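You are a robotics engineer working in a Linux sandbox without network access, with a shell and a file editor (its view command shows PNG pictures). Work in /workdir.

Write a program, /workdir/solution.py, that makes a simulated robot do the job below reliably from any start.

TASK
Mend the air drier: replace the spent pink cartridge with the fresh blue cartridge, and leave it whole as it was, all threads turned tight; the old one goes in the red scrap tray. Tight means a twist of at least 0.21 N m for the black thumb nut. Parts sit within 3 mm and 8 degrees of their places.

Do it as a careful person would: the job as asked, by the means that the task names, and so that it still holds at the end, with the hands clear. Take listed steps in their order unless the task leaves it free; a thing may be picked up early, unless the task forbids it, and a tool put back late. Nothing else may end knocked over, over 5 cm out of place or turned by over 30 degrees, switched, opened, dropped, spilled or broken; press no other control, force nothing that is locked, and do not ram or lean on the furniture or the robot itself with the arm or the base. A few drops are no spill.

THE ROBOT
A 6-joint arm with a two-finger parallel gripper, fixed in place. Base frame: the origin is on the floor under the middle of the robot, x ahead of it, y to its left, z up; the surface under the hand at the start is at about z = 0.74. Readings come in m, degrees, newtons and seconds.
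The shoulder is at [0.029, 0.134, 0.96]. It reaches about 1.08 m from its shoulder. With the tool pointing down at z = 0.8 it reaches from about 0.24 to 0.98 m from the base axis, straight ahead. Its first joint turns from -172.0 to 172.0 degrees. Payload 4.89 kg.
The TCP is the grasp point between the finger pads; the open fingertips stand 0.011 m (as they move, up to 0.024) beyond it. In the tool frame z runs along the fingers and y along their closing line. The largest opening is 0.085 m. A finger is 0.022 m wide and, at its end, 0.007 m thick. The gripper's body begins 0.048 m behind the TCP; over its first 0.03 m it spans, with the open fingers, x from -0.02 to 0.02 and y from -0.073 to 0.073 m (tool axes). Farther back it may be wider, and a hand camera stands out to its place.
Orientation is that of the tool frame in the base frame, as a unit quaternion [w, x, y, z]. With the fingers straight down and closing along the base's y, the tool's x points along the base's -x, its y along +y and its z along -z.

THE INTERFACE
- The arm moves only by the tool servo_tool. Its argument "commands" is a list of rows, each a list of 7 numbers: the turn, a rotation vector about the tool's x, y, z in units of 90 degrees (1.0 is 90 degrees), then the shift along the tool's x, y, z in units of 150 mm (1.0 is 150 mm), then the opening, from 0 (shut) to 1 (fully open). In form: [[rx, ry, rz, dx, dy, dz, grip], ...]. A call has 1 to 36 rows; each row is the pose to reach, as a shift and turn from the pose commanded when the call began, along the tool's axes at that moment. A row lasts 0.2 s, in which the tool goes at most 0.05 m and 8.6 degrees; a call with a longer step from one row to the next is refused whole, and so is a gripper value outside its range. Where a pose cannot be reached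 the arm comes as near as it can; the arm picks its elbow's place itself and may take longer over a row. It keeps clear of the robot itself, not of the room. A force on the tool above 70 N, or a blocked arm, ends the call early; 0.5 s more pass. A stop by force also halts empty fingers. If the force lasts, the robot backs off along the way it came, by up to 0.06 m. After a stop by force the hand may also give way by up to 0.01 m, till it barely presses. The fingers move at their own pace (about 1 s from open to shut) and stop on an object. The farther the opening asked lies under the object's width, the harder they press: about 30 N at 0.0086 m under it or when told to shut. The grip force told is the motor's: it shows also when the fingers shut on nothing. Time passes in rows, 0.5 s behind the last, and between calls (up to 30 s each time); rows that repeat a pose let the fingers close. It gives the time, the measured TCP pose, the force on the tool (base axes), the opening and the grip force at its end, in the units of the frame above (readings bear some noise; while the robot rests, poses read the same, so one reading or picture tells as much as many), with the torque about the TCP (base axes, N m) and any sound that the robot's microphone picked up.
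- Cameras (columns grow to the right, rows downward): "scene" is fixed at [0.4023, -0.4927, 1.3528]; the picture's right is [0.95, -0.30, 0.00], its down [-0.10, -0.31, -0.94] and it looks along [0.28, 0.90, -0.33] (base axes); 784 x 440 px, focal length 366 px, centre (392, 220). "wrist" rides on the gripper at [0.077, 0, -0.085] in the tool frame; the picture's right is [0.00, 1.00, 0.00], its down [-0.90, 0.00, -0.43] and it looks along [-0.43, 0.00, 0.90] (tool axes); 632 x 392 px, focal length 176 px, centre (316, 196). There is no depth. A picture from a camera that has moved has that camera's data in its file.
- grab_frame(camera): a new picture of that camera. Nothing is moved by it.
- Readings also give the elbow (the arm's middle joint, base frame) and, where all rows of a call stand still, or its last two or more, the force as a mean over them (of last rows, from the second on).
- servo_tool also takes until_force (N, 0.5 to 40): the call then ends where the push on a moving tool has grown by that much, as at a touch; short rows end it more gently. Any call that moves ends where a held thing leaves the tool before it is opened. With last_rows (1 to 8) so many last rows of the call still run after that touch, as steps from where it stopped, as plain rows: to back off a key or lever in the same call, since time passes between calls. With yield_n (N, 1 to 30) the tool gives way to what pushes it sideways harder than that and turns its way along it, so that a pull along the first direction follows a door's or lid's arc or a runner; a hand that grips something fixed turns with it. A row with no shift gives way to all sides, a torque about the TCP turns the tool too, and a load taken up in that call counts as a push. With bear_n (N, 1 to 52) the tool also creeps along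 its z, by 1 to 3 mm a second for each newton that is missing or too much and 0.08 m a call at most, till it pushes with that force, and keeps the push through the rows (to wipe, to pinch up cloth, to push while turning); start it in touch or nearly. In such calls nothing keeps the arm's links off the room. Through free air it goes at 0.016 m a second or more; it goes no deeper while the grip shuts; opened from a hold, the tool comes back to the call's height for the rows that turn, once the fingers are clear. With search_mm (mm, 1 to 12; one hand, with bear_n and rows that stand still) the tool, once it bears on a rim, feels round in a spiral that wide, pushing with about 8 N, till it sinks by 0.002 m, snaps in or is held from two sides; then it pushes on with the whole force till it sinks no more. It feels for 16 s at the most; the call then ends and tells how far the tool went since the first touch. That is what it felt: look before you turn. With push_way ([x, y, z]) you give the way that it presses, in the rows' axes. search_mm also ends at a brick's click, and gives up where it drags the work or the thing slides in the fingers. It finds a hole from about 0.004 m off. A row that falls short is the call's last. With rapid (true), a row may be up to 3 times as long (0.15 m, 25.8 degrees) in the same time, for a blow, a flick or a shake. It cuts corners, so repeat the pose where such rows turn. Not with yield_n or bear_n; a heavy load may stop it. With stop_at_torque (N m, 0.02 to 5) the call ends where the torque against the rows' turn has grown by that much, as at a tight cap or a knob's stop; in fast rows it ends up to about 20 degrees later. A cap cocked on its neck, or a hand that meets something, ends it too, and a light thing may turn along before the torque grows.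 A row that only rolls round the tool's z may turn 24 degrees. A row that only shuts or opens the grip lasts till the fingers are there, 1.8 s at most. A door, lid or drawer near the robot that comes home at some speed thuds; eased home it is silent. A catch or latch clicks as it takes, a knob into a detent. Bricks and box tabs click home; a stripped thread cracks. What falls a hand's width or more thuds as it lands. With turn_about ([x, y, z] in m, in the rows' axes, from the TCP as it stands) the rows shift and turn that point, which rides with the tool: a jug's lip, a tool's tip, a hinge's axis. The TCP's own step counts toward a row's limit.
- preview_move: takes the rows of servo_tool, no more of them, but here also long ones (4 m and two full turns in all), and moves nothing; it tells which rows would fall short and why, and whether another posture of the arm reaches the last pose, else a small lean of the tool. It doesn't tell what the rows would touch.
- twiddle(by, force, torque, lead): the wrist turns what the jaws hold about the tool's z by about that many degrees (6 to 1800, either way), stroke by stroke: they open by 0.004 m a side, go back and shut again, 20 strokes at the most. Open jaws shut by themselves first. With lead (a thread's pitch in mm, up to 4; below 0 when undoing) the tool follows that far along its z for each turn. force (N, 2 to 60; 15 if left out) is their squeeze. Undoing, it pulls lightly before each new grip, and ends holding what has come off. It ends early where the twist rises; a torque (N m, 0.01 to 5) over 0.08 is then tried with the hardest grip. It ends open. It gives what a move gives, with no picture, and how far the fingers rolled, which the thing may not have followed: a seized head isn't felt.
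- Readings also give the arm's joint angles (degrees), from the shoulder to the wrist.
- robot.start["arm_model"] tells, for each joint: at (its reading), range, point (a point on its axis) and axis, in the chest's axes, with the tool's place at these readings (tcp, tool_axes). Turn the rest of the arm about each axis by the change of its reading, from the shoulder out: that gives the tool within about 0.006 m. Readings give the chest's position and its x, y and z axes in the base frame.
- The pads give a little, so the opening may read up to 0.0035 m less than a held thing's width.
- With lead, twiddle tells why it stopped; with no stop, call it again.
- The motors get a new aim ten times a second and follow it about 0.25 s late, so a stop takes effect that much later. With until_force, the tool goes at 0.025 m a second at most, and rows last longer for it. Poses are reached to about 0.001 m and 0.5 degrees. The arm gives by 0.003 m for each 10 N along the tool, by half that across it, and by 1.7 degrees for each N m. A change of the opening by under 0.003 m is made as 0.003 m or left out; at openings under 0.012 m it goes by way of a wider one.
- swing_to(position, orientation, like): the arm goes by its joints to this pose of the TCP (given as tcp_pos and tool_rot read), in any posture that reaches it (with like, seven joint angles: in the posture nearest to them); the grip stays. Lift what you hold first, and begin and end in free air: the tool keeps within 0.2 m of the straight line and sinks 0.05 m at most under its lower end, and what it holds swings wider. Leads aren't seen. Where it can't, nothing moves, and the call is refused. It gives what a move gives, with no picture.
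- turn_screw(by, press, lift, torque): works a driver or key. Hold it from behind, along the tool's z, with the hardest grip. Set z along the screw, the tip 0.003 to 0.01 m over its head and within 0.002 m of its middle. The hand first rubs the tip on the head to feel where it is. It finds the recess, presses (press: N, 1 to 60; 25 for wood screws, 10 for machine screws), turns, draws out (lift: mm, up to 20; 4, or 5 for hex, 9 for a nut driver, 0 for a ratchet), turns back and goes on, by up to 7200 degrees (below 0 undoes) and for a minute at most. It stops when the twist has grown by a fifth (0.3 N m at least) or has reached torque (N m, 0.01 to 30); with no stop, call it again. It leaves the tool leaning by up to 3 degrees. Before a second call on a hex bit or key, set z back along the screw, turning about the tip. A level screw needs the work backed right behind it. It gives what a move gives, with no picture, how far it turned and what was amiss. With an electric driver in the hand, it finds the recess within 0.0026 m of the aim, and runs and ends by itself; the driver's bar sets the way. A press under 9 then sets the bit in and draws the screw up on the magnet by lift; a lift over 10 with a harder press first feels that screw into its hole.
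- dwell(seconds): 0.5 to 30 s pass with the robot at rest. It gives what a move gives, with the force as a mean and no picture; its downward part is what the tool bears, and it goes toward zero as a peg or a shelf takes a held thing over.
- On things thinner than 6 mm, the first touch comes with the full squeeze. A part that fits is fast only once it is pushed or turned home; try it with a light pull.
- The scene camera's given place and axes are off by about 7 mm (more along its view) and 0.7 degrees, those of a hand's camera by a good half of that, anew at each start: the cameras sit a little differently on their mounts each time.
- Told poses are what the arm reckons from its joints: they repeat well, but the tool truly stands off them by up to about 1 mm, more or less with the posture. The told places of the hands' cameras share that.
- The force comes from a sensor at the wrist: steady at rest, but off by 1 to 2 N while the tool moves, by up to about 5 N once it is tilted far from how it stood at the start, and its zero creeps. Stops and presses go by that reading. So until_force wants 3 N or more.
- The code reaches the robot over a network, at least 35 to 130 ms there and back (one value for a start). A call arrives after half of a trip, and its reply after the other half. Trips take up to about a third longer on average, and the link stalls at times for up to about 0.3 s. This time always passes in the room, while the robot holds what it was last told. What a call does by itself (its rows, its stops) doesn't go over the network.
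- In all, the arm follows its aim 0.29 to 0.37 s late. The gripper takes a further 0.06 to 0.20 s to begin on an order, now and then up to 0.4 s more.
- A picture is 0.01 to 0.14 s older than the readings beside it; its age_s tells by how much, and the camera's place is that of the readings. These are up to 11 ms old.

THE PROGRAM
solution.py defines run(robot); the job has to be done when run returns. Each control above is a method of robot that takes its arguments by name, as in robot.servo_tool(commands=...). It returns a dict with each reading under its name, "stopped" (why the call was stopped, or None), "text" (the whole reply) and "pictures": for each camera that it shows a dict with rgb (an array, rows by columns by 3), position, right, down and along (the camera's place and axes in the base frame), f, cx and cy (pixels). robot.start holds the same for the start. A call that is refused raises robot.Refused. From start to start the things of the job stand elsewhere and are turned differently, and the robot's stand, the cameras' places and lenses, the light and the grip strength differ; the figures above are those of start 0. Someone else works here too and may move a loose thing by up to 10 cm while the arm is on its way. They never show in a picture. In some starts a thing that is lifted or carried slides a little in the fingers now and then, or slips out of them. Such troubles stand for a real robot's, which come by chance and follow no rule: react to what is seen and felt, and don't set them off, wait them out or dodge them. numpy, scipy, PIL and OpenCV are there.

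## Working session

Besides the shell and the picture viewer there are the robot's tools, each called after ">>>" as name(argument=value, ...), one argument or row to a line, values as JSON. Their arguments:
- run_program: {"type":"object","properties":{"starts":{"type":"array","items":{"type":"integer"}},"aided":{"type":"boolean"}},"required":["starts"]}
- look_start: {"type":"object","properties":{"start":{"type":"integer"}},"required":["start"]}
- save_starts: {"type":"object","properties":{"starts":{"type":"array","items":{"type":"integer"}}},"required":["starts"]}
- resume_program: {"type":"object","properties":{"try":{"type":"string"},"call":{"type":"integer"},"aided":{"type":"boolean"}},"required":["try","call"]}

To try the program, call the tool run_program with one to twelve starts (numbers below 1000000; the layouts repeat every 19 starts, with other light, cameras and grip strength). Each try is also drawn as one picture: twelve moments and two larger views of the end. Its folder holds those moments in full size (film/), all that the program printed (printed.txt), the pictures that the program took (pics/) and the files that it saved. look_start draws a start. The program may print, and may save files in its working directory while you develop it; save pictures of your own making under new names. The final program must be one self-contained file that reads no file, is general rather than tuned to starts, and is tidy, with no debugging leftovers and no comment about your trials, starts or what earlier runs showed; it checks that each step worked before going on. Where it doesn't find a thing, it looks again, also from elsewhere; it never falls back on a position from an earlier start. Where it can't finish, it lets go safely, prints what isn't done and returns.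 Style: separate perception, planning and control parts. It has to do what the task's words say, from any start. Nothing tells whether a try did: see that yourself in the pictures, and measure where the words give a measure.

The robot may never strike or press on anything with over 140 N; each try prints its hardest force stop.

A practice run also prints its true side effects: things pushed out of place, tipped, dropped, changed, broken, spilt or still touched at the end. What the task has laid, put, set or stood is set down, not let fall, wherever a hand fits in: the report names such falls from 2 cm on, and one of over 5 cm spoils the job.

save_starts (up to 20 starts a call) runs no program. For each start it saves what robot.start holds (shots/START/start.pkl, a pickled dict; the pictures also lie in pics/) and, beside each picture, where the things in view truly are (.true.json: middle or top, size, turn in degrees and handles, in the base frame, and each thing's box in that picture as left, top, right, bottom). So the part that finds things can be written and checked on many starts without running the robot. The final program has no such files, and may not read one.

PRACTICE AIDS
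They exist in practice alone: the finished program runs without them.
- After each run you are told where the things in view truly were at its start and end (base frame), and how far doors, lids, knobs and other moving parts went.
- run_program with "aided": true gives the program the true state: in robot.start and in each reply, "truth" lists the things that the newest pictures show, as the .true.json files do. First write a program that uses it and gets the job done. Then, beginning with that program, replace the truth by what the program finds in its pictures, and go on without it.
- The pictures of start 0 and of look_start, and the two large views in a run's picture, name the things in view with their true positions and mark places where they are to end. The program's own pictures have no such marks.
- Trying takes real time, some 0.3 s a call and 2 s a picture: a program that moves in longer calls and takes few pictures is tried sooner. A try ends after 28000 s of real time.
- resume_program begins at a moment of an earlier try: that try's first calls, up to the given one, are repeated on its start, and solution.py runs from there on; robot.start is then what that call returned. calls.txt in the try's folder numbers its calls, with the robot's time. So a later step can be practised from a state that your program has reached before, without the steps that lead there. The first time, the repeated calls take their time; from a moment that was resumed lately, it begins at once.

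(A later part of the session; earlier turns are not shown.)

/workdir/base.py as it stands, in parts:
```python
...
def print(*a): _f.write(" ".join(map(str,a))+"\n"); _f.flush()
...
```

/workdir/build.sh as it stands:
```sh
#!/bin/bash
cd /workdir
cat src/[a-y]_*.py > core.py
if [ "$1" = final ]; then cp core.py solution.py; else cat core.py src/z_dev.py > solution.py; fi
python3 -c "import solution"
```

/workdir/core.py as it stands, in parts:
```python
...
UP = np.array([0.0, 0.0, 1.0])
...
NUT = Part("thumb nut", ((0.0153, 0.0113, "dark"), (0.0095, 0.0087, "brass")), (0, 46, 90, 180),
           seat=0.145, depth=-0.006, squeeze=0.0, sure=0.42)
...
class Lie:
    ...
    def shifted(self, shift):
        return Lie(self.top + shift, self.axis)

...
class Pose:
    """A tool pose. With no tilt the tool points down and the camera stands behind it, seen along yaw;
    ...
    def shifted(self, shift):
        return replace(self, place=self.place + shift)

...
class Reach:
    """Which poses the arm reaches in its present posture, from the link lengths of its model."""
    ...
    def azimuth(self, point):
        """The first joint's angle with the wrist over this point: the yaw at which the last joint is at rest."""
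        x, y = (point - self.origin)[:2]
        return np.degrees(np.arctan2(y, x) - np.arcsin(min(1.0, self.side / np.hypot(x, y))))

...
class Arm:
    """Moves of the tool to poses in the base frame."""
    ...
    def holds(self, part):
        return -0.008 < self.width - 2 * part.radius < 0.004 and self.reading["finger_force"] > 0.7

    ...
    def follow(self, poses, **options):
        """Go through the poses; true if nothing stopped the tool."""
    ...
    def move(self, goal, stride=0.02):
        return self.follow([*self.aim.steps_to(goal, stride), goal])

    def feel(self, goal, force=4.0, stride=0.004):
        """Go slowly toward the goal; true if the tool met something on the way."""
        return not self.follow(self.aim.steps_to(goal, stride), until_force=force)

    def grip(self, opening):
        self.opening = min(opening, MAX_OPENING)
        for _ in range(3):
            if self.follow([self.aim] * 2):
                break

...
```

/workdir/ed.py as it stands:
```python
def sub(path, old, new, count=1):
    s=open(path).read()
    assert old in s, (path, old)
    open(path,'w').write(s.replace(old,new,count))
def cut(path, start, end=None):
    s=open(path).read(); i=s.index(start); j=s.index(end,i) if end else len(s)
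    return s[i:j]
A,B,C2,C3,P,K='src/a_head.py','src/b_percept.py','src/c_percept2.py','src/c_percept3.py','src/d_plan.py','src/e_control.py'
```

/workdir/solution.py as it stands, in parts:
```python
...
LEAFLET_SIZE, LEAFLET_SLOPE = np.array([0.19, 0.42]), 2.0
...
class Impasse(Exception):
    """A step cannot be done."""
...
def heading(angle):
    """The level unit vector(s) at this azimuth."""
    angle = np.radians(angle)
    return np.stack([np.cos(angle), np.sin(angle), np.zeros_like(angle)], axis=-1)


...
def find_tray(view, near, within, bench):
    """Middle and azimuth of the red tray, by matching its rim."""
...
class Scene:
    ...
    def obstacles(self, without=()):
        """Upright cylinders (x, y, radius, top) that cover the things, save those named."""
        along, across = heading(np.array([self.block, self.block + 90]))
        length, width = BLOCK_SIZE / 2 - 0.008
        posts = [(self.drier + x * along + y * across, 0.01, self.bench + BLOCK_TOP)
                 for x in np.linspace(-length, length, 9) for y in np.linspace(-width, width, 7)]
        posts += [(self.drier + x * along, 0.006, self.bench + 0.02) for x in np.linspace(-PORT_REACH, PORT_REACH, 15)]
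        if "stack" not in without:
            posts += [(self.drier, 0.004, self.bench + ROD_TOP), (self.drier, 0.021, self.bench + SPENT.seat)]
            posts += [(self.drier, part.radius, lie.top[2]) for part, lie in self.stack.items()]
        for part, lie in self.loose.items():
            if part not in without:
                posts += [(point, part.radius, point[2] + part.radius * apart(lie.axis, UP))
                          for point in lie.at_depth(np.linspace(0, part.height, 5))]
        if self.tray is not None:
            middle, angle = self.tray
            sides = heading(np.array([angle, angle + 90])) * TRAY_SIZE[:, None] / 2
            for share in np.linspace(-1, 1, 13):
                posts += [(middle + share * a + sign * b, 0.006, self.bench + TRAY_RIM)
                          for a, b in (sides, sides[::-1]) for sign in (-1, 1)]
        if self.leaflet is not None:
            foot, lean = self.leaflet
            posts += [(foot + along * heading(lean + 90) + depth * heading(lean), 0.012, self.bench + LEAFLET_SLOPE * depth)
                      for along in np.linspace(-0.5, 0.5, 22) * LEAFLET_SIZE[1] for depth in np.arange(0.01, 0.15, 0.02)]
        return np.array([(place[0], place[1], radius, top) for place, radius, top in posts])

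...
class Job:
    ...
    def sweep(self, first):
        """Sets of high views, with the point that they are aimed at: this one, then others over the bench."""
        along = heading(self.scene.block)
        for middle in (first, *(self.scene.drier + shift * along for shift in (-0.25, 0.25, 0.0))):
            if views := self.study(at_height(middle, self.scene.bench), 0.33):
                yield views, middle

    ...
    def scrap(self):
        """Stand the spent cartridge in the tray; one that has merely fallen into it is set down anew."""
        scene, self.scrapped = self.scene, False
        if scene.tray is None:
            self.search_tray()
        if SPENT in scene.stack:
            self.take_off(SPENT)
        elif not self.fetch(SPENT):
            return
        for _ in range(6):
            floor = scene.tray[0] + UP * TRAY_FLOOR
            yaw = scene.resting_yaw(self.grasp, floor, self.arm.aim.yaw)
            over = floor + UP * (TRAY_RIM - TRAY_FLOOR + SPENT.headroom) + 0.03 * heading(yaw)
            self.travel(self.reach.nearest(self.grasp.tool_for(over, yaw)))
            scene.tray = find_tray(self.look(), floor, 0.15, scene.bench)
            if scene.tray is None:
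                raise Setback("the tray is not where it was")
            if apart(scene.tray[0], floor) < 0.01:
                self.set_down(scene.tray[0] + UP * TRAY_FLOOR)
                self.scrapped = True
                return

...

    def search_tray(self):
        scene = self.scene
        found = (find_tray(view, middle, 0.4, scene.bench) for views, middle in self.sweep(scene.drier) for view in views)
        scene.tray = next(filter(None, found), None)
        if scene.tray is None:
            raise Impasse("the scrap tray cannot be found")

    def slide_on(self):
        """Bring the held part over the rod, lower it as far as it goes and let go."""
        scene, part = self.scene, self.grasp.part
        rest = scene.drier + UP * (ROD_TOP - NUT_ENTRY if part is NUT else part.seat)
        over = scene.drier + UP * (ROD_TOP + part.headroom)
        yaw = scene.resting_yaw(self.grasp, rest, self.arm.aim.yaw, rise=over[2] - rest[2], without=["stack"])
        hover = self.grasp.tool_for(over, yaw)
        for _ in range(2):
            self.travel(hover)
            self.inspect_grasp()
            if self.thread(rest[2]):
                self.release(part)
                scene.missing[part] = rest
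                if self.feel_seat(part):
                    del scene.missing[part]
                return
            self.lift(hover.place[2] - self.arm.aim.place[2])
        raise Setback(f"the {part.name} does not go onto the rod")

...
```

```bash
cd /workdir && python3 - <<'E'
from ed import *
sub(P,cut(P,"            posts += [(foot + along * heading(lean + 90)","        return np.array([(place[0]"),
'''            edge = foot + np.outer(np.linspace(-0.5, 0.5, 22) * LEAFLET_SIZE[1], heading(lean + 90))
            posts += [(point + depth * heading(lean), 0.012, self.bench + LEAFLET_SLOPE * depth)
                      for point in edge for depth in np.arange(0.01, 0.15, 0.02)]
''')
sub(K,cut(K,"    def search_tray(self):","    def slide_on(self):"),
'''    def search_tray(self):
        for views, middle in self.sweep(self.scene.drier):
            for view in views:
                if tray := find_tray(view, middle, 0.4, self.scene.bench):
                    return tray
        raise Impasse("the scrap tray cannot be found")

''')
sub(K,"""        if scene.tray is None:
            self.search_tray()
""","""        scene.tray = scene.tray or self.search_tray()
""")
E
./build.sh final; awk 'length>120' solution.py; tail -5 solution.py; grep -n "^$" -A1 solution.py | grep -B1 "^[0-9]*-\(def\|class\) " | head -0; python3 - <<'E'
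import re
s=open('/workdir/solution.py').read()
print([s[m.start():m.end()+30] for m in re.finditer(r'[^\n]\n\n?(def|class|@dataclass) ?',s) if not s[:m.start()+1].split('\n')[-1].startswith('@')], [s[m.end():m.end()+30] for m in re.finditer(r'\n{4,}',s)])
E
```

```text
def run(robot):
    undone = Job(robot).mend()
    print(f"Not done: {'; '.join(undone)}." if undone else "The drier is mended.")
['-\n\nclass View:\n    """A picture, with t', '-\n\n@dataclass(frozen=True)\nclass Pose:\n    ', '-\n\nclass Arm:\n    """Moves of the tool '] []
```

>>> run_program(
  starts=[101,102,103,104,105,106,107,108,109,110,111,112],
)

```text
start 101: the program ran to its end; ended at 742 s after 178 calls; force stops 0; side effects: none; picture: runs/025_start101/film.png
truly, at the start (base frame, m): red bowl seal middle [0.727, -0.218, 0.77], turned -135.0 degrees; fresh blue cartridge middle [0.726, -0.096, 0.782], turned 125.0 degrees; clear drier hood middle [0.727, -0.218, 0.828], turned -135.0 degrees; black thumb nut middle [0.727, -0.218, 0.895], turned -135.0 degrees; spent pink cartridge middle [0.727, -0.218, 0.828], turned -135.0 degrees; drier scrap top [0.536, -0.437, 0.744], turned -132.0 degrees
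truly, at the end (base frame, m): red bowl seal middle [0.726, -0.218, 0.77], turned -135.0 degrees; fresh blue cartridge middle [0.726, -0.218, 0.828], turned 126.0 degrees; clear drier hood middle [0.726, -0.219, 0.828], turned -135.0 degrees; black thumb nut middle [0.727, -0.218, 0.895], turned -42.0 degrees; spent pink cartridge middle [0.536, -0.438, 0.786], turned -133.0 degrees; drier scrap top [0.536, -0.437, 0.744], turned -132.0 degrees
Setback: the spent cartridge has left the fingers.
Setback: the fresh cartridge has left the fingers.
The drier is mended.

start 102: the program ran to its end; ended at 680 s after 142 calls; force stops 0; side effects: none; picture: runs/025_start102/film.png
truly, at the start (base frame, m): red bowl seal middle [0.833, -0.324, 0.77], turned -135.0 degrees; fresh blue cartridge middle [0.942, -0.204, 0.782], turned -76.0 degrees; clear drier hood middle [0.833, -0.324, 0.828], turned -135.0 degrees; black thumb nut middle [0.833, -0.324, 0.895], turned -135.0 degrees; spent pink cartridge middle [0.833, -0.324, 0.828], turned -135.0 degrees; drier scrap top [0.642, -0.543, 0.744], turned -132.0 degrees
truly, at the end (base frame, m): red bowl seal middle [0.833, -0.324, 0.77], turned -135.0 degrees; fresh blue cartridge middle [0.834, -0.324, 0.828], turned -76.0 degrees; clear drier hood middle [0.833, -0.324, 0.828], turned -134.0 degrees; black thumb nut middle [0.833, -0.324, 0.895], turned -50.0 degrees; spent pink cartridge middle [0.642, -0.545, 0.786], turned -135.0 degrees; drier scrap top [0.642, -0.543, 0.744], turned -132.0 degrees
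The drier is mended.

start 103: the program ran to its end; ended at 684 s after 145 calls; force stops 0; side effects: none; picture: runs/025_start103/film.png
truly, at the start (base frame, m): red bowl seal middle [0.727, -0.288, 0.77], turned -135.0 degrees; felt pad middle [0.727, -0.288, 0.781], turned -135.0 degrees; fresh blue cartridge middle [0.735, -0.094, 0.782], turned 174.0 degrees; clear drier hood middle [0.727, -0.288, 0.828], turned -135.0 degrees; black thumb nut middle [0.727, -0.288, 0.895], turned -135.0 degrees; spent pink cartridge middle [0.727, -0.288, 0.828], turned -135.0 degrees; drier scrap top [0.536, -0.508, 0.744], turned -132.0 degrees
truly, at the end (base frame, m): red bowl seal middle [0.727, -0.289, 0.77], turned -135.0 degrees; felt pad middle [0.727, -0.289, 0.781], turned -135.0 degrees; fresh blue cartridge middle [0.727, -0.289, 0.828], turned 174.0 degrees; clear drier hood middle [0.726, -0.289, 0.828], turned -135.0 degrees; black thumb nut middle [0.727, -0.288, 0.895], turned -48.0 degrees; spent pink cartridge middle [0.535, -0.509, 0.786], turned -135.0 degrees; drier scrap top [0.536, -0.508, 0.744], turned -132.0 degrees
The drier is mended.

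start 104: the program ran to its end; ended at 658 s after 143 calls; force stops 0; side effects: none; picture: runs/025_start104/film.png
truly, at the start (base frame, m): red bowl seal middle [0.762, -0.253, 0.77], turned -135.0 degrees; fresh blue cartridge middle [0.932, -0.158, 0.782], turned 161.0 degrees; clear drier hood middle [0.762, -0.253, 0.828], turned -135.0 degrees; black thumb nut middle [0.762, -0.253, 0.895], turned -135.0 degrees; spent pink cartridge middle [0.762, -0.253, 0.828], turned -135.0 degrees; drier scrap top [0.571, -0.472, 0.744], turned -132.0 degrees
truly, at the end (base frame, m): red bowl seal middle [0.762, -0.253, 0.77], turned -135.0 degrees; fresh blue cartridge middle [0.762, -0.253, 0.828], turned 157.0 degrees; clear drier hood middle [0.763, -0.253, 0.828], turned -135.0 degrees; black thumb nut middle [0.762, -0.253, 0.895], turned -68.0 degrees; spent pink cartridge middle [0.571, -0.473, 0.786], turned -135.0 degrees; drier scrap top [0.571, -0.472, 0.744], turned -132.0 degrees
The drier is mended.

start 105: the program ran to its end; ended at 693 s after 146 calls; force stops 0; side effects: none; picture: runs/025_start105/film.png
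truly, at the start (base frame, m): red bowl seal middle [0.762, -0.395, 0.77], turned -135.0 degrees; fresh blue cartridge middle [0.912, -0.206, 0.782], turned 22.0 degrees; clear drier hood middle [0.762, -0.395, 0.828], turned -135.0 degrees; black thumb nut middle [0.762, -0.395, 0.895], turned -135.0 degrees; spent pink cartridge middle [0.762, -0.395, 0.828], turned -135.0 degrees; drier scrap top [0.571, -0.614, 0.744], turned -132.0 degrees
truly, at the end (base frame, m): red bowl seal middle [0.762, -0.395, 0.77], turned -135.0 degrees; fresh blue cartridge middle [0.762, -0.394, 0.828], turned 23.0 degrees; clear drier hood middle [0.762, -0.394, 0.828], turned -136.0 degrees; black thumb nut middle [0.762, -0.395, 0.895], turned -48.0 degrees; spent pink cartridge middle [0.57, -0.615, 0.786], turned -135.0 degrees; drier scrap top [0.571, -0.614, 0.744], turned -132.0 degrees
The drier is mended.

start 106: the program ran to its end; ended at 678 s after 144 calls; force stops 0; side effects: none; picture: runs/025_start106/film.png
truly, at the start (base frame, m): red bowl seal middle [0.833, -0.253, 0.77], turned -135.0 degrees; fresh blue cartridge middle [0.809, -0.067, 0.782], turned 40.0 degrees; clear drier hood middle [0.833, -0.253, 0.828], turned -135.0 degrees; black thumb nut middle [0.833, -0.253, 0.895], turned -135.0 degrees; spent pink cartridge middle [0.833, -0.253, 0.828], turned -135.0 degrees; drier scrap top [0.642, -0.472, 0.744], turned -132.0 degrees
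truly, at the end (base frame, m): red bowl seal middle [0.833, -0.253, 0.77], turned -135.0 degrees; fresh blue cartridge middle [0.833, -0.253, 0.828], turned 40.0 degrees; clear drier hood middle [0.834, -0.254, 0.828], turned -136.0 degrees; black thumb nut middle [0.833, -0.253, 0.895], turned -43.0 degrees; spent pink cartridge middle [0.641, -0.469, 0.786], turned -135.0 degrees; drier scrap top [0.642, -0.472, 0.744], turned -132.0 degrees
The drier is mended.

start 107: the program ran to its end; ended at 709 s after 145 calls; force stops 0; side effects: none; picture: runs/025_start107/film.png
truly, at the start (base frame, m): red bowl seal middle [0.833, -0.253, 0.77], turned -135.0 degrees; fresh blue cartridge middle [0.967, -0.247, 0.782], turned 142.0 degrees; clear drier hood middle [0.833, -0.253, 0.828], turned -135.0 degrees; black thumb nut middle [0.833, -0.253, 0.895], turned -135.0 degrees; spent pink cartridge middle [0.833, -0.253, 0.828], turned -135.0 degrees; drier scrap top [0.642, -0.472, 0.744], turned -132.0 degrees
truly, at the end (base frame, m): red bowl seal middle [0.833, -0.254, 0.77], turned -136.0 degrees; fresh blue cartridge middle [0.833, -0.254, 0.828], turned 142.0 degrees; clear drier hood middle [0.832, -0.254, 0.828], turned -136.0 degrees; black thumb nut middle [0.833, -0.253, 0.895], turned -95.0 degrees; spent pink cartridge middle [0.641, -0.474, 0.786], turned -135.0 degrees; drier scrap top [0.642, -0.472, 0.744], turned -132.0 degrees
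The drier is mended.

start 108: the program ran to its end; ended at 699 s after 153 calls; force stops 0; side effects: none; picture: runs/025_start108/film.png
truly, at the start (base frame, m): red bowl seal middle [0.762, -0.182, 0.77], turned -135.0 degrees; fresh blue cartridge middle [0.949, 0.05, 0.782], turned 134.0 degrees; clear drier hood middle [0.762, -0.182, 0.828], turned -135.0 degrees; black thumb nut middle [0.762, -0.182, 0.895], turned -135.0 degrees; spent pink cartridge middle [0.762, -0.182, 0.828], turned -135.0 degrees; drier scrap top [0.571, -0.402, 0.744], turned -132.0 degrees; red scrap tray middle [0.571, -0.402, 0.755], turned -132.0 degrees
truly, at the end (base frame, m): red bowl seal middle [0.762, -0.182, 0.77], turned -135.0 degrees; fresh blue cartridge middle [0.763, -0.182, 0.828], turned 137.0 degrees; clear drier hood middle [0.763, -0.183, 0.828], turned -135.0 degrees; black thumb nut middle [0.762, -0.182, 0.895], turned -38.0 degrees; spent pink cartridge middle [0.57, -0.402, 0.786], turned -127.0 degrees; drier scrap top [0.571, -0.402, 0.744], turned -132.0 degrees
Setback: the spent cartridge has left the fingers.
The drier is mended.

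start 109: the program ran to its end; ended at 672 s after 146 calls; force stops 0; side effects: none; picture: runs/025_start109/film.png
truly, at the start (base frame, m): red bowl seal middle [0.798, -0.218, 0.77], turned -135.0 degrees; fresh blue cartridge middle [0.925, -0.216, 0.782], turned 43.0 degrees; clear drier hood middle [0.798, -0.218, 0.828], turned -135.0 degrees; black thumb nut middle [0.798, -0.218, 0.895], turned -135.0 degrees; spent pink cartridge middle [0.798, -0.218, 0.828], turned -135.0 degrees; drier scrap top [0.607, -0.437, 0.744], turned -132.0 degrees
truly, at the end (base frame, m): red bowl seal middle [0.797, -0.218, 0.77], turned -135.0 degrees; felt pad middle [0.798, -0.217, 0.781], turned -135.0 degrees; fresh blue cartridge middle [0.798, -0.217, 0.828], turned 39.0 degrees; clear drier hood middle [0.797, -0.218, 0.828], turned -132.0 degrees; black thumb nut middle [0.798, -0.218, 0.895], turned -37.0 degrees; spent pink cartridge middle [0.606, -0.438, 0.786], turned -135.0 degrees; drier scrap top [0.607, -0.437, 0.744], turned -132.0 degrees
The drier is mended.

start 110: the program ran to its end; ended at 673 s after 145 calls; force stops 0; side effects: none; picture: runs/025_start110/film.png
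truly, at the start (base frame, m): red bowl seal middle [0.727, -0.218, 0.77], turned -135.0 degrees; fresh blue cartridge middle [0.833, -0.084, 0.782], turned -91.0 degrees; clear drier hood middle [0.727, -0.218, 0.828], turned -135.0 degrees; black thumb nut middle [0.727, -0.218, 0.895], turned -135.0 degrees; spent pink cartridge middle [0.727, -0.218, 0.828], turned -135.0 degrees; drier scrap top [0.536, -0.437, 0.744], turned -132.0 degrees
truly, at the end (base frame, m): red bowl seal middle [0.727, -0.218, 0.77], turned -135.0 degrees; fresh blue cartridge middle [0.726, -0.218, 0.828], turned -91.0 degrees; clear drier hood middle [0.728, -0.219, 0.828], turned -135.0 degrees; black thumb nut middle [0.727, -0.218, 0.895], turned -41.0 degrees; spent pink cartridge middle [0.535, -0.434, 0.786], turned -135.0 degrees; drier scrap top [0.536, -0.437, 0.744], turned -132.0 degrees
The drier is mended.

start 111: the program ran to its end; ended at 839 s after 211 calls; force stops 0; side effects: none; picture: runs/025_start111/film.png
truly, at the start (base frame, m): red bowl seal middle [0.833, -0.253, 0.77], turned -135.0 degrees; felt pad middle [0.833, -0.253, 0.781], turned -135.0 degrees; fresh blue cartridge middle [0.956, -0.247, 0.782], turned 86.0 degrees; felt pad middle [0.833, -0.253, 0.874], turned -135.0 degrees; clear drier hood middle [0.833, -0.253, 0.828], turned -135.0 degrees; black thumb nut middle [0.833, -0.253, 0.895], turned -135.0 degrees; spent pink cartridge middle [0.833, -0.253, 0.828], turned -135.0 degrees; drier scrap top [0.642, -0.472, 0.744], turned -132.0 degrees
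truly, at the end (base frame, m): red bowl seal middle [0.833, -0.253, 0.77], turned -135.0 degrees; felt pad middle [0.833, -0.252, 0.781], turned -135.0 degrees; fresh blue cartridge middle [0.833, -0.253, 0.828], turned 83.0 degrees; felt pad middle [0.833, -0.253, 0.874], turned -126.0 degrees; clear drier hood middle [0.834, -0.254, 0.828], turned -135.0 degrees; black thumb nut middle [0.833, -0.253, 0.895], turned 88.0 degrees; spent pink cartridge middle [0.642, -0.473, 0.786], turned -135.0 degrees; drier scrap top [0.642, -0.472, 0.744], turned -132.0 degrees
Setback: the felt pad has left the fingers.
Setback: the thumb nut has left the fingers.
The drier is mended.

start 112: the program ran to its end; ended at 669 s after 144 calls; force stops 0; side effects: none; picture: runs/025_start112/film.png
truly, at the start (base frame, m): red bowl seal middle [0.768, 0.41, 0.77], turned -90.0 degrees; felt pad middle [0.768, 0.41, 0.781], turned -90.0 degrees; fresh blue cartridge middle [0.8, 0.256, 0.782], turned 73.0 degrees; clear drier hood middle [0.768, 0.41, 0.828], turned -90.0 degrees; black thumb nut middle [0.768, 0.41, 0.895], turned -90.0 degrees; spent pink cartridge middle [0.768, 0.41, 0.828], turned -90.0 degrees; drier scrap top [0.788, 0.12, 0.744], turned -87.0 degrees
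truly, at the end (base frame, m): red bowl seal middle [0.768, 0.41, 0.77], turned -90.0 degrees; felt pad middle [0.768, 0.41, 0.781], turned -90.0 degrees; fresh blue cartridge middle [0.767, 0.41, 0.828], turned 66.0 degrees; clear drier hood middle [0.768, 0.41, 0.828], turned -86.0 degrees; black thumb nut middle [0.768, 0.41, 0.895], turned -15.0 degrees; spent pink cartridge middle [0.788, 0.122, 0.786], turned -87.0 degrees; drier scrap top [0.788, 0.12, 0.744], turned -87.0 degrees
The drier is mended.
```

```bash
cd /workdir; cp solution.py v1/final_025.py; ls runs/025_start101 runs/025_start101/film; ls runs/025_start101/pics | tail -4; tail -12 runs/025_start101/calls.txt | cut -c1-260
```

```text
runs/025_start101:
calls.txt
film
film.png
pics
printed.txt
solution.py

runs/025_start101/film:
00_0s.png
01_18s.png
02_103s.png
03_227s.png
04_260s.png
05_310s.png
06_344s.png
07_418s.png
08_466s.png
09_518s.png
10_692s.png
11_742s.png
174_wrist.json
174_wrist.png
179_wrist.json
179_wrist.png
167 558.5 s servo_tool
168 560.9 s servo_tool
169 627.4 s twiddle
170 692.2 s twiddle
171 728.2 s twiddle
172 729.4 s servo_tool
173 731.2 s servo_tool
174 732.6 s servo_tool
175 734.2 s servo_tool
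176 737.2 s servo_tool
177 738.5 s servo_tool
178 741.9 s servo_tool
```

View /workdir/runs/025_start101/film.png

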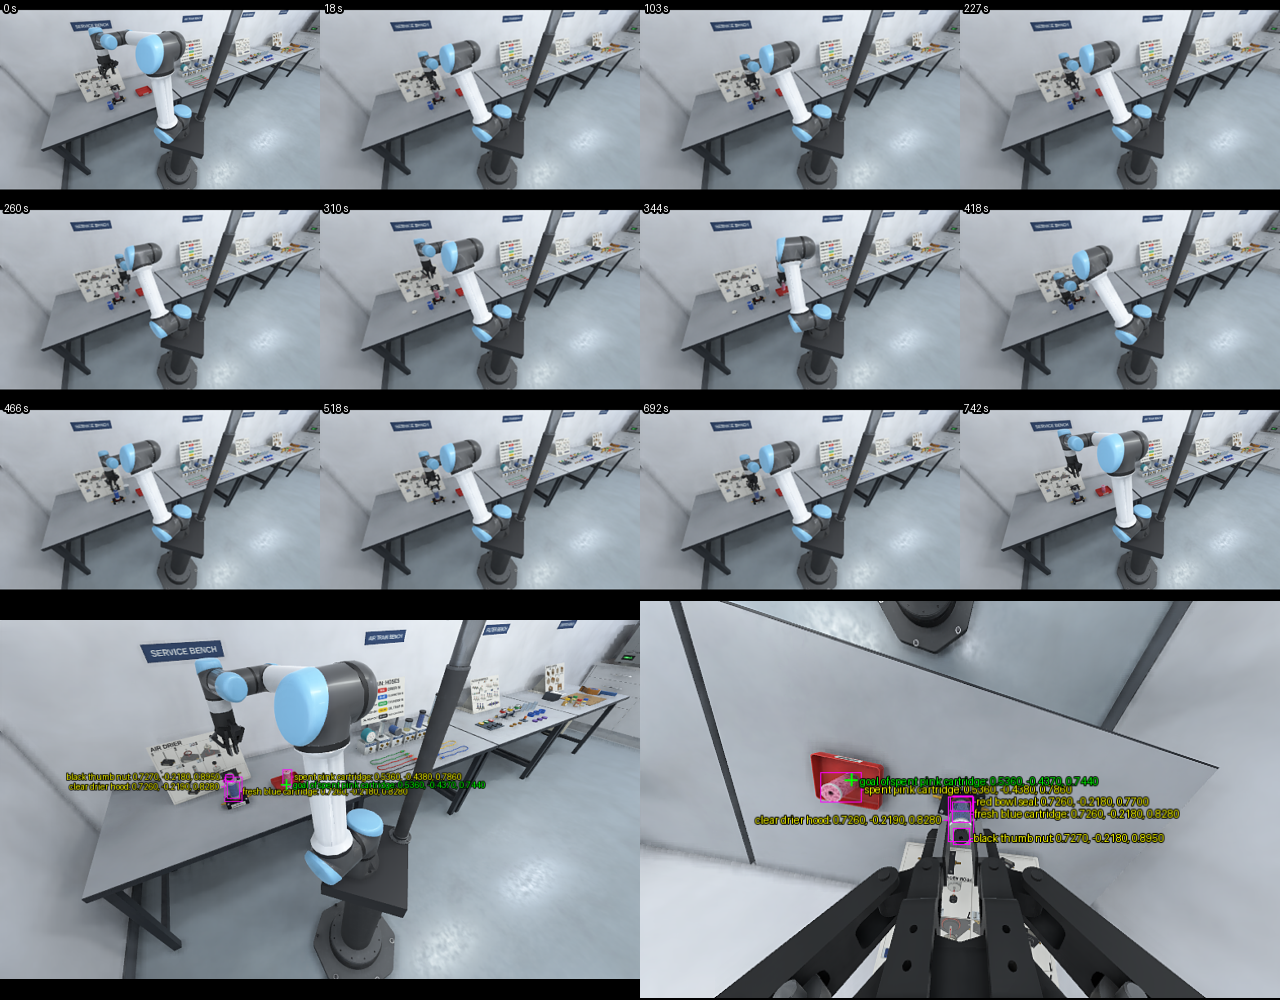

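```bash
cd /workdir && cat > exp/e7.py <<'E'


def run(robot):
    arm = Arm(robot); reach = Reach(robot.start)
    nut = lambda r: [t for t in r["truth"] if "nut" in t["name"]][0]
    t = nut(robot.grab_frame(camera="wrist")); top = np.array(t["centre"]) + UP * 0.01
    pose = Pose(top - UP * NUT.depth, reach.azimuth(top))
    arm.grip(NUT.opening); arm.move(pose.shifted(UP * 0.04)); arm.feel(pose); arm.grip(0.0); arm.grip(0.0)
    m0 = arm.reading["moment"][2]; y0 = arm.pose.yaw
    print("start", t)
    for k in range(14):
        arm.follow([replace(arm.aim, yaw=arm.aim.yaw - 0.7)] * 3)
        r = robot.dwell(seconds=0.5)
        t = nut(robot.grab_frame(camera="wrist")) if k % 3 == 1 else {}
        print(k, round(arm.pose.yaw - y0, 1), "twist", round(r["moment"][2] - m0, 3), [v for a, v in t.items() if "turn" in a or "yaw" in a], end="; ")
        if abs(r["moment"][2] - m0) > 0.45: break
    arm.grip(NUT.opening); arm.move(pose.shifted(UP * 0.06))
E
cat core.py exp/e7.py > solution.py; python3 -c "import solution"
```

```text
(no output)
```

>>> resume_program(
  try="025_start102",
  call=142,
  aided=true,
)

```text
start 102: the program ran to its end; ended at 727 s after 41 calls; force stops 0; side effects: none; picture: runs/026_start102/film.png
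truly, at the start (base frame, m): red bowl seal middle [0.833, -0.324, 0.77], turned -135.0 degrees; fresh blue cartridge middle [0.942, -0.204, 0.782], turned -76.0 degrees; clear drier hood middle [0.833, -0.324, 0.828], turned -135.0 degrees; black thumb nut middle [0.833, -0.324, 0.895], turned -135.0 degrees; spent pink cartridge middle [0.833, -0.324, 0.828], turned -135.0 degrees; drier scrap top [0.642, -0.543, 0.744], turned -132.0 degrees
truly, at the end (base frame, m): red bowl seal middle [0.833, -0.324, 0.77], turned -136.0 degrees; fresh blue cartridge middle [0.834, -0.324, 0.828], turned -76.0 degrees; clear drier hood middle [0.833, -0.324, 0.828], turned -135.0 degrees; black thumb nut middle [0.833, -0.324, 0.895], turned -52.0 degrees; spent pink cartridge middle [0.642, -0.545, 0.786], turned -135.0 degrees; drier scrap top [0.642, -0.543, 0.744], turned -132.0 degrees; leaflet middle [1.099, -0.434, 0.873], turned -142.0 degrees; red scrap tray middle [0.642, -0.543, 0.755], turned -132.0 degrees
start {'name': 'black thumb nut', 'centre': [0.833, -0.324, 0.895], 'size': [0.032, 0.032, 0.02], 'yaw': -50.0, 'tilt': 0, 'foot_top_z': [0.885, 0.905]}
0 -0.5 twist -0.09 []; 1 -0.9 twist 0.02 [-50.0]; 2 -1.7 twist 0.04 []; 3 -2.5 twist 0.0 []; 4 -3.0 twist -0.03 [-51.0]; 5 -3.6 twist 0.02 []; 6 -4.6 twist 0.03 []; 7 -5.0 twist -0.01 [-51.0]; 8 -5.8 twist -0.04 []; 9 -6.6 twist 0.09 []; 10 -7.1 twist -0.03 [-52.0]; 11 -8.0 twist 0.14 []; 12 -8.6 twist 0.03 []; 13 -9.3 twist 0.14 [-52.0];
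```

```bash
cd /workdir && for r in 023_start5 023_start6 023_start7 023_start14; do grep -A1 "tighten>twiddle" runs/$r/dev.txt | tail -2 | cut -c1-330; done; cat > exp/e7.py <<'E'


def run(robot):
    arm = Arm(robot); reach = Reach(robot.start)
    nut = lambda: [t for t in robot.grab_frame(camera="wrist")["truth"] if "nut" in t["name"]][0]
    t = nut(); top = np.array(t["centre"]) + UP * 0.01
    pose = Pose(top - UP * NUT.depth, reach.azimuth(top) + 60)
    arm.grip(NUT.opening); arm.move(pose.shifted(UP * 0.04)); arm.feel(pose); arm.grip(0.0); arm.grip(0.0)
    y0 = arm.pose.yaw
    print("start", t["yaw"], arm.width, arm.reading["finger_force"], arm.reading["moment"])
    for torque, step in ((0.1, 1), (0.21, 2), (0.21, 4), (0.3, 4)):
        a = arm.aim
        arm.follow([replace(a, yaw=a.yaw - step * k) for k in range(1, 11)], stop_at_torque=torque)
        print(torque, step, "rolled", round(arm.pose.yaw - y0, 1), arm.reading["moment"], arm.reading["stopped"], "nut", nut()["yaw"])
    arm.grip(NUT.opening); arm.move(pose.shifted(UP * 0.06))
E
cat core.py exp/e7.py > solution.py; python3 -c "import solution"
```

```text
467 t=1509.4 _persist>persist>fit>tighten>twiddle [0.3231, 0.7625, 0.9122] [47.4  0.1 -0.4] F [-0.19, -0.43, 0.71] w 0.0472 0.0 fingers rolled: 202.0 | strokes: 4 | stopped: the twist at the wrist rose to the torque asked for
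      T [('hood', (0.323, 0.762, 0.828), 0), ('nut', (0.324, 0.762, 0.895), 0)]
345 t=1200.2 _persist>persist>fit>tighten>twiddle [0.727, -0.2178, 0.9146] [-26.6  -0.6   0.1] F [-0.31, 0.32, 0.61] w 0.0476 0.1 fingers rolled: 228.0 | strokes: 4 | stopped: the twist at the wrist rose to the torque asked for
      T [('hood', (0.727, -0.218, 0.828), 0), ('nut', (0.727, -0.218, 0.895), 0)]
411 t=1307.3 _persist>persist>fit>tighten>twiddle [0.8331, -0.3237, 0.9132] [-33.    0.1  -0.7] F [-0.09, 1.28, 0.39] w 0.0464 0.2 fingers rolled: 228.0 | strokes: 4 | stopped: the twist at the wrist rose to the torque asked for
      T [('hood', (0.834, -0.324, 0.828), 0), ('nut', (0.833, -0.324, 0.895), 0)]
442 t=1396.5 _persist>persist>fit>tighten>twiddle [0.7971, -0.2178, 0.9121] [-31.1   0.    0.3] F [-0.12, -0.3, 0.18] w 0.0464 0.1 fingers rolled: 229.0 | strokes: 4 | stopped: the twist at the wrist rose to the torque asked for
      T [('hood', (0.798, -0.217, 0.828), 0), ('nut', (0.798, -0.218, 0.895), 0)]
```

>>> resume_program(
  try="025_start102",
  call=142,
  aided=true,
)

```text
start 102: the program ran to its end; ended at 698 s after 16 calls; force stops 0; side effects: none; picture: runs/027_start102/film.png
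truly, at the start (base frame, m): red bowl seal middle [0.833, -0.324, 0.77], turned -135.0 degrees; fresh blue cartridge middle [0.942, -0.204, 0.782], turned -76.0 degrees; clear drier hood middle [0.833, -0.324, 0.828], turned -135.0 degrees; black thumb nut middle [0.833, -0.324, 0.895], turned -135.0 degrees; spent pink cartridge middle [0.833, -0.324, 0.828], turned -135.0 degrees; drier scrap top [0.642, -0.543, 0.744], turned -132.0 degrees
truly, at the end (base frame, m): red bowl seal middle [0.833, -0.324, 0.77], turned -135.0 degrees; fresh blue cartridge middle [0.834, -0.324, 0.828], turned -76.0 degrees; clear drier hood middle [0.833, -0.324, 0.828], turned -134.0 degrees; black thumb nut middle [0.833, -0.324, 0.895], turned -54.0 degrees; spent pink cartridge middle [0.642, -0.545, 0.786], turned -135.0 degrees; drier scrap top [0.642, -0.543, 0.744], turned -132.0 degrees; leaflet middle [1.099, -0.434, 0.873], turned -142.0 degrees; red scrap tray middle [0.642, -0.543, 0.755], turned -132.0 degrees
start -50.0 0.0313 33.8 [0.23, 0.23, 0.03]
0.1 1 rolled -0.2 [-0.1, -0.13, -0.08] stopped in row 3: the torque grew by the amount asked; the commanded pose is now the measured one nut -50.0
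0.21 2 rolled -1.3 [0.04, 0.06, -0.35] stopped in row 3: the torque grew by the amount asked; the commanded pose is now the measured one nut -51.0
0.21 4 rolled -2.1 [0.05, 0.1, -0.39] stopped in row 3: the torque grew by the amount asked; the commanded pose is now the measured one nut -53.0
0.3 4 rolled -3.8 [0.08, 0.11, -0.41] stopped in row 3: the torque grew by the amount asked; the commanded pose is now the measured one nut -54.0
```

```bash
cd /workdir && cat > exp/e7.py <<'E'


def run(robot):
    arm = Arm(robot); reach = Reach(robot.start)
    nut = lambda: [t for t in robot.grab_frame(camera="wrist")["truth"] if "nut" in t["name"]][0]
    t = nut(); top = np.array(t["centre"]) + UP * 0.01
    pose = Pose(top - UP * NUT.depth, reach.azimuth(top) + 60)
    arm.grip(NUT.opening); arm.move(pose.shifted(UP * 0.04)); arm.feel(pose); arm.grip(0.0); arm.grip(0.0)
    y0 = arm.pose.yaw; out = []
    def turn(step, n):
        a = arm.aim
        arm.follow([replace(a, yaw=a.yaw + step * k) for k in range(1, n + 1)])
        out.append(f"{arm.pose.yaw - y0:.0f}/{nut()['yaw']:.0f}/{arm.reading['moment'][2]:.2f}" + ("!" + arm.reading["text"].split("heard")[1][:12] if "heard" in arm.reading["text"] else ""))
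    for k in range(6): turn(4, 2)
    for k in range(22): turn(-4, 2)
    print(" ".join(out))
    arm.grip(NUT.opening); arm.move(pose.shifted(UP * 0.06))
E
cat core.py exp/e7.py > solution.py; python3 -c "import solution"
```

```text
(no output)
```

>>> resume_program(
  try="025_start102",
  call=142,
  aided=true,
)

```text
start 102: the program ran to its end; ended at 730 s after 64 calls; force stops 0; side effects: none; picture: runs/028_start102/film.png
truly, at the start (base frame, m): red bowl seal middle [0.833, -0.324, 0.77], turned -135.0 degrees; fresh blue cartridge middle [0.942, -0.204, 0.782], turned -76.0 degrees; clear drier hood middle [0.833, -0.324, 0.828], turned -135.0 degrees; black thumb nut middle [0.833, -0.324, 0.895], turned -135.0 degrees; spent pink cartridge middle [0.833, -0.324, 0.828], turned -135.0 degrees; drier scrap top [0.642, -0.543, 0.744], turned -132.0 degrees
truly, at the end (base frame, m): red bowl seal middle [0.833, -0.324, 0.77], turned -137.0 degrees; fresh blue cartridge middle [0.834, -0.324, 0.828], turned -76.0 degrees; clear drier hood middle [0.833, -0.325, 0.828], turned -138.0 degrees; black thumb nut middle [0.833, -0.324, 0.895], turned -68.0 degrees; spent pink cartridge middle [0.642, -0.545, 0.786], turned -135.0 degrees; drier scrap top [0.642, -0.543, 0.744], turned -132.0 degrees; leaflet middle [1.099, -0.434, 0.873], turned -142.0 degrees; red scrap tray middle [0.642, -0.543, 0.755], turned -132.0 degrees
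8/-43/-0.31 16/-35/-0.22 24/-27/-0.20 32/-19/-0.18 40/-11/-0.11 48/-3/-0.15 41/-10/0.17 33/-18/0.20 25/-26/0.27 17/-34/0.28 9/-42/0.33 1/-49/0.40 -7/-55/0.42 -15/-61/0.48 -23/-62/0.35 -31/-62/0.30 -39/-63/0.53 -47/-63/0.37 -55/-63/0.34 -63/-64/0.52 -71/-65/0.34 -79/-65/0.31 -87/-65/0.52 -95/-66/0.37 -103/-66/0.32 -111/-67/0.47 -119/-67/0.34 -127/-68/0.26
```

```bash
cd /workdir && ./build.sh final && cmp solution.py v1/final_025.py && echo same
```

```text
same
```

>>> run_program(
  starts=[113,114,115,116,117,118,119,2001,2002,2003,2014,2015],
)

```text
start 113: the program ran to its end; ended at 690 s after 143 calls; force stops 0; side effects: none; picture: runs/029_start113/film.png
truly, at the start (base frame, m): red bowl seal middle [0.762, -0.182, 0.77], turned -135.0 degrees; fresh blue cartridge middle [0.713, 0.006, 0.782], turned -177.0 degrees; clear drier hood middle [0.762, -0.182, 0.828], turned -135.0 degrees; black thumb nut middle [0.762, -0.182, 0.895], turned -135.0 degrees; spent pink cartridge middle [0.762, -0.182, 0.828], turned -135.0 degrees; drier scrap top [0.571, -0.402, 0.744], turned -132.0 degrees
truly, at the end (base frame, m): red bowl seal middle [0.762, -0.182, 0.77], turned -135.0 degrees; fresh blue cartridge middle [0.762, -0.183, 0.828], turned -178.0 degrees; clear drier hood middle [0.762, -0.182, 0.828], turned -135.0 degrees; black thumb nut middle [0.762, -0.182, 0.895], turned -43.0 degrees; spent pink cartridge middle [0.571, -0.402, 0.786], turned -135.0 degrees; drier scrap top [0.571, -0.402, 0.744], turned -132.0 degrees
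The drier is mended.

start 114: the program ran to its end; ended at 698 s after 146 calls; force stops 0; side effects: none; picture: runs/029_start114/film.png
truly, at the start (base frame, m): red bowl seal middle [0.668, 0.41, 0.77], turned -90.0 degrees; fresh blue cartridge middle [0.562, 0.534, 0.782], turned 79.0 degrees; clear drier hood middle [0.668, 0.41, 0.828], turned -90.0 degrees; black thumb nut middle [0.668, 0.41, 0.895], turned -90.0 degrees; spent pink cartridge middle [0.668, 0.41, 0.828], turned -90.0 degrees; drier scrap top [0.688, 0.12, 0.744], turned -87.0 degrees
truly, at the end (base frame, m): red bowl seal middle [0.668, 0.41, 0.77], turned -90.0 degrees; fresh blue cartridge middle [0.667, 0.41, 0.828], turned 78.0 degrees; clear drier hood middle [0.668, 0.409, 0.828], turned -89.0 degrees; black thumb nut middle [0.668, 0.41, 0.895], turned -12.0 degrees; spent pink cartridge middle [0.689, 0.122, 0.786], turned -90.0 degrees; drier scrap top [0.688, 0.12, 0.744], turned -87.0 degrees; leaflet middle [0.87, 0.489, 0.873], turned -85.0 degrees; red scrap tray middle [0.688, 0.12, 0.755], turned -87.0 degrees
The drier is mended.

start 115: the program ran to its end; ended at 664 s after 145 calls; force stops 0; side effects: none; picture: runs/029_start115/film.png
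truly, at the start (base frame, m): red bowl seal middle [0.798, -0.218, 0.77], turned -135.0 degrees; fresh blue cartridge middle [0.698, -0.264, 0.782], turned -25.0 degrees; clear drier hood middle [0.798, -0.218, 0.828], turned -135.0 degrees; black thumb nut middle [0.798, -0.218, 0.895], turned -135.0 degrees; spent pink cartridge middle [0.798, -0.218, 0.828], turned -135.0 degrees; drier scrap top [0.607, -0.437, 0.744], turned -132.0 degrees
truly, at the end (base frame, m): red bowl seal middle [0.797, -0.218, 0.77], turned -135.0 degrees; fresh blue cartridge middle [0.798, -0.218, 0.828], turned -25.0 degrees; clear drier hood middle [0.797, -0.219, 0.828], turned -135.0 degrees; black thumb nut middle [0.798, -0.218, 0.895], turned -37.0 degrees; spent pink cartridge middle [0.606, -0.438, 0.786], turned -135.0 degrees; drier scrap top [0.607, -0.437, 0.744], turned -132.0 degrees
The drier is mended.

start 116: the program ran to its end; ended at 674 s after 141 calls; force stops 0; side effects: none; picture: runs/029_start116/film.png
truly, at the start (base frame, m): red bowl seal middle [0.618, 0.41, 0.77], turned -90.0 degrees; felt pad middle [0.618, 0.41, 0.781], turned -90.0 degrees; fresh blue cartridge middle [0.581, 0.551, 0.782], turned 160.0 degrees; clear drier hood middle [0.618, 0.41, 0.828], turned -90.0 degrees; black thumb nut middle [0.618, 0.41, 0.895], turned -90.0 degrees; spent pink cartridge middle [0.618, 0.41, 0.828], turned -90.0 degrees; drier scrap top [0.638, 0.12, 0.744], turned -87.0 degrees
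truly, at the end (base frame, m): red bowl seal middle [0.618, 0.41, 0.77], turned -90.0 degrees; fresh blue cartridge middle [0.619, 0.41, 0.828], turned 159.0 degrees; clear drier hood middle [0.618, 0.41, 0.828], turned -90.0 degrees; black thumb nut middle [0.618, 0.41, 0.895], turned -1.0 degrees; spent pink cartridge middle [0.638, 0.122, 0.786], turned -90.0 degrees; drier scrap top [0.638, 0.12, 0.744], turned -87.0 degrees; red scrap tray middle [0.638, 0.12, 0.755], turned -87.0 degrees
The drier is mended.

start 117: the program ran to its end; ended at 679 s after 141 calls; force stops 0; side effects: none; picture: runs/029_start117/film.png
truly, at the start (base frame, m): red bowl seal middle [0.868, -0.289, 0.77], turned -135.0 degrees; fresh blue cartridge middle [0.794, -0.395, 0.782], turned -114.0 degrees; clear drier hood middle [0.868, -0.289, 0.828], turned -135.0 degrees; black thumb nut middle [0.868, -0.289, 0.895], turned -135.0 degrees; spent pink cartridge middle [0.868, -0.289, 0.828], turned -135.0 degrees; drier scrap top [0.677, -0.508, 0.744], turned -132.0 degrees
truly, at the end (base frame, m): red bowl seal middle [0.868, -0.289, 0.77], turned -135.0 degrees; fresh blue cartridge middle [0.869, -0.289, 0.828], turned -114.0 degrees; clear drier hood middle [0.868, -0.289, 0.828], turned 135.0 degrees; black thumb nut middle [0.868, -0.289, 0.895], turned -57.0 degrees; spent pink cartridge middle [0.676, -0.51, 0.786], turned -135.0 degrees; drier scrap top [0.677, -0.508, 0.744], turned -132.0 degrees
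The drier is mended.

start 118: the program ran to its end; ended at 707 s after 144 calls; force stops 0; side effects: none; picture: runs/029_start118/film.png
truly, at the start (base frame, m): red bowl seal middle [0.833, -0.253, 0.77], turned -135.0 degrees; fresh blue cartridge middle [0.671, -0.314, 0.782], turned -104.0 degrees; clear drier hood middle [0.833, -0.253, 0.828], turned -135.0 degrees; black thumb nut middle [0.833, -0.253, 0.895], turned -135.0 degrees; spent pink cartridge middle [0.833, -0.253, 0.828], turned -135.0 degrees; drier scrap top [0.642, -0.472, 0.744], turned -132.0 degrees
truly, at the end (base frame, m): red bowl seal middle [0.833, -0.253, 0.77], turned -135.0 degrees; fresh blue cartridge middle [0.833, -0.254, 0.828], turned -104.0 degrees; clear drier hood middle [0.834, -0.253, 0.828], turned -135.0 degrees; black thumb nut middle [0.833, -0.253, 0.895], turned -37.0 degrees; spent pink cartridge middle [0.642, -0.473, 0.786], turned -135.0 degrees; drier scrap top [0.642, -0.472, 0.744], turned -132.0 degrees
The drier is mended.

start 119: the program ran to its end; ended at 683 s after 144 calls; force stops 0; side effects: none; picture: runs/029_start119/film.png
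truly, at the start (base frame, m): red bowl seal middle [0.324, 0.762, 0.77], turned -45.0 degrees; fresh blue cartridge middle [0.109, 0.945, 0.782], turned 123.0 degrees; clear drier hood middle [0.324, 0.762, 0.828], turned -45.0 degrees; black thumb nut middle [0.324, 0.762, 0.895], turned -45.0 degrees; spent pink cartridge middle [0.324, 0.762, 0.828], turned -45.0 degrees; drier scrap top [0.543, 0.571, 0.744], turned -42.0 degrees
truly, at the end (base frame, m): red bowl seal middle [0.324, 0.762, 0.77], turned -45.0 degrees; fresh blue cartridge middle [0.324, 0.762, 0.828], turned 118.0 degrees; clear drier hood middle [0.323, 0.763, 0.828], turned -45.0 degrees; black thumb nut middle [0.324, 0.762, 0.895], turned 41.0 degrees; spent pink cartridge middle [0.54, 0.571, 0.786], turned -45.0 degrees; drier scrap top [0.543, 0.571, 0.744], turned -42.0 degrees; leaflet middle [0.436, 0.931, 0.873], turned -57.0 degrees
The drier is mended.

start 2001: the program ran to its end; ended at 670 s after 142 calls; force stops 0; side effects: none; picture: runs/029_start2001/film.png
truly, at the start (base frame, m): red bowl seal middle [0.727, -0.218, 0.77], turned -135.0 degrees; felt pad middle [0.727, -0.218, 0.781], turned -135.0 degrees; fresh blue cartridge middle [0.726, -0.096, 0.782], turned 125.0 degrees; clear drier hood middle [0.727, -0.218, 0.828], turned -135.0 degrees; black thumb nut middle [0.727, -0.218, 0.895], turned -135.0 degrees; spent pink cartridge middle [0.727, -0.218, 0.828], turned -135.0 degrees; drier scrap top [0.536, -0.437, 0.744], turned -132.0 degrees
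truly, at the end (base frame, m): red bowl seal middle [0.727, -0.218, 0.77], turned -135.0 degrees; felt pad middle [0.727, -0.218, 0.781], turned -135.0 degrees; fresh blue cartridge middle [0.726, -0.218, 0.828], turned 125.0 degrees; clear drier hood middle [0.727, -0.218, 0.828], turned -135.0 degrees; black thumb nut middle [0.727, -0.218, 0.895], turned -41.0 degrees; spent pink cartridge middle [0.534, -0.438, 0.786], turned -135.0 degrees; drier scrap top [0.536, -0.437, 0.744], turned -132.0 degrees
The drier is mended.

start 2002: the program ran to its end; ended at 681 s after 143 calls; force stops 0; side effects: none; picture: runs/029_start2002/film.png
truly, at the start (base frame, m): red bowl seal middle [0.833, -0.324, 0.77], turned -135.0 degrees; fresh blue cartridge middle [0.942, -0.204, 0.782], turned -76.0 degrees; clear drier hood middle [0.833, -0.324, 0.828], turned -135.0 degrees; black thumb nut middle [0.833, -0.324, 0.895], turned -135.0 degrees; spent pink cartridge middle [0.833, -0.324, 0.828], turned -135.0 degrees; drier scrap top [0.642, -0.543, 0.744], turned -132.0 degrees
truly, at the end (base frame, m): red bowl seal middle [0.833, -0.325, 0.77], turned -135.0 degrees; fresh blue cartridge middle [0.834, -0.324, 0.828], turned -76.0 degrees; clear drier hood middle [0.832, -0.323, 0.828], turned -135.0 degrees; black thumb nut middle [0.833, -0.324, 0.895], turned -45.0 degrees; spent pink cartridge middle [0.641, -0.544, 0.786], turned -135.0 degrees; drier scrap top [0.642, -0.543, 0.744], turned -132.0 degrees
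The drier is mended.

start 2003: the program ran to its end; ended at 667 s after 142 calls; force stops 0; side effects: none; picture: runs/029_start2003/film.png
truly, at the start (base frame, m): red bowl seal middle [0.727, -0.288, 0.77], turned -135.0 degrees; fresh blue cartridge middle [0.735, -0.094, 0.782], turned 174.0 degrees; clear drier hood middle [0.727, -0.288, 0.828], turned -135.0 degrees; black thumb nut middle [0.727, -0.288, 0.895], turned -135.0 degrees; spent pink cartridge middle [0.727, -0.288, 0.828], turned -135.0 degrees; drier scrap top [0.536, -0.508, 0.744], turned -132.0 degrees
truly, at the end (base frame, m): red bowl seal middle [0.727, -0.288, 0.77], turned -135.0 degrees; fresh blue cartridge middle [0.728, -0.288, 0.828], turned 174.0 degrees; clear drier hood middle [0.727, -0.289, 0.828], turned -135.0 degrees; black thumb nut middle [0.727, -0.288, 0.895], turned -45.0 degrees; spent pink cartridge middle [0.535, -0.509, 0.786], turned -135.0 degrees; drier scrap top [0.536, -0.508, 0.744], turned -132.0 degrees
The drier is mended.

start 2014: the program ran to its end; ended at 690 s after 141 calls; force stops 0; side effects: none; picture: runs/029_start2014/film.png
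truly, at the start (base frame, m): red bowl seal middle [0.668, 0.41, 0.77], turned -90.0 degrees; felt pad middle [0.668, 0.41, 0.781], turned -90.0 degrees; fresh blue cartridge middle [0.561, 0.534, 0.782], turned 79.0 degrees; felt pad middle [0.668, 0.41, 0.874], turned -90.0 degrees; clear drier hood middle [0.668, 0.41, 0.828], turned -90.0 degrees; black thumb nut middle [0.668, 0.41, 0.895], turned -90.0 degrees; spent pink cartridge middle [0.668, 0.41, 0.828], turned -90.0 degrees; drier scrap top [0.688, 0.12, 0.744], turned -87.0 degrees; red scrap tray middle [0.688, 0.12, 0.755], turned -87.0 degrees
truly, at the end (base frame, m): red bowl seal middle [0.668, 0.41, 0.77], turned -90.0 degrees; fresh blue cartridge middle [0.668, 0.41, 0.828], turned 79.0 degrees; clear drier hood middle [0.668, 0.411, 0.828], turned -90.0 degrees; black thumb nut middle [0.668, 0.41, 0.895], turned -15.0 degrees; spent pink cartridge middle [0.688, 0.123, 0.786], turned -90.0 degrees; drier scrap top [0.688, 0.12, 0.744], turned -87.0 degrees; leaflet middle [0.87, 0.489, 0.873], turned -85.0 degrees; red scrap tray middle [0.688, 0.12, 0.755], turned -87.0 degrees
The drier is mended.

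start 2015: the program ran to its end; ended at 807 s after 186 calls; force stops 0; side effects: none; picture: runs/029_start2015/film.png
truly, at the start (base frame, m): fresh blue cartridge middle [0.698, -0.264, 0.782], turned -25.0 degrees; clear drier hood middle [0.798, -0.218, 0.828], turned -135.0 degrees; black thumb nut middle [0.798, -0.218, 0.895], turned -135.0 degrees; spent pink cartridge middle [0.798, -0.218, 0.828], turned -135.0 degrees; drier scrap top [0.607, -0.437, 0.744], turned -132.0 degrees; red scrap tray middle [0.607, -0.437, 0.755], turned -132.0 degrees
truly, at the end (base frame, m): red bowl seal middle [0.798, -0.218, 0.77], turned -135.0 degrees; fresh blue cartridge middle [0.798, -0.218, 0.828], turned -26.0 degrees; clear drier hood middle [0.798, -0.218, 0.828], turned -129.0 degrees; black thumb nut middle [0.798, -0.218, 0.895], turned -48.0 degrees; spent pink cartridge middle [0.607, -0.438, 0.786], turned -131.0 degrees; drier scrap top [0.607, -0.437, 0.744], turned -132.0 degrees
Setback: the felt pad has left the fingers.
Setback: the fingers missed the thumb nut.
The drier is mended.
```

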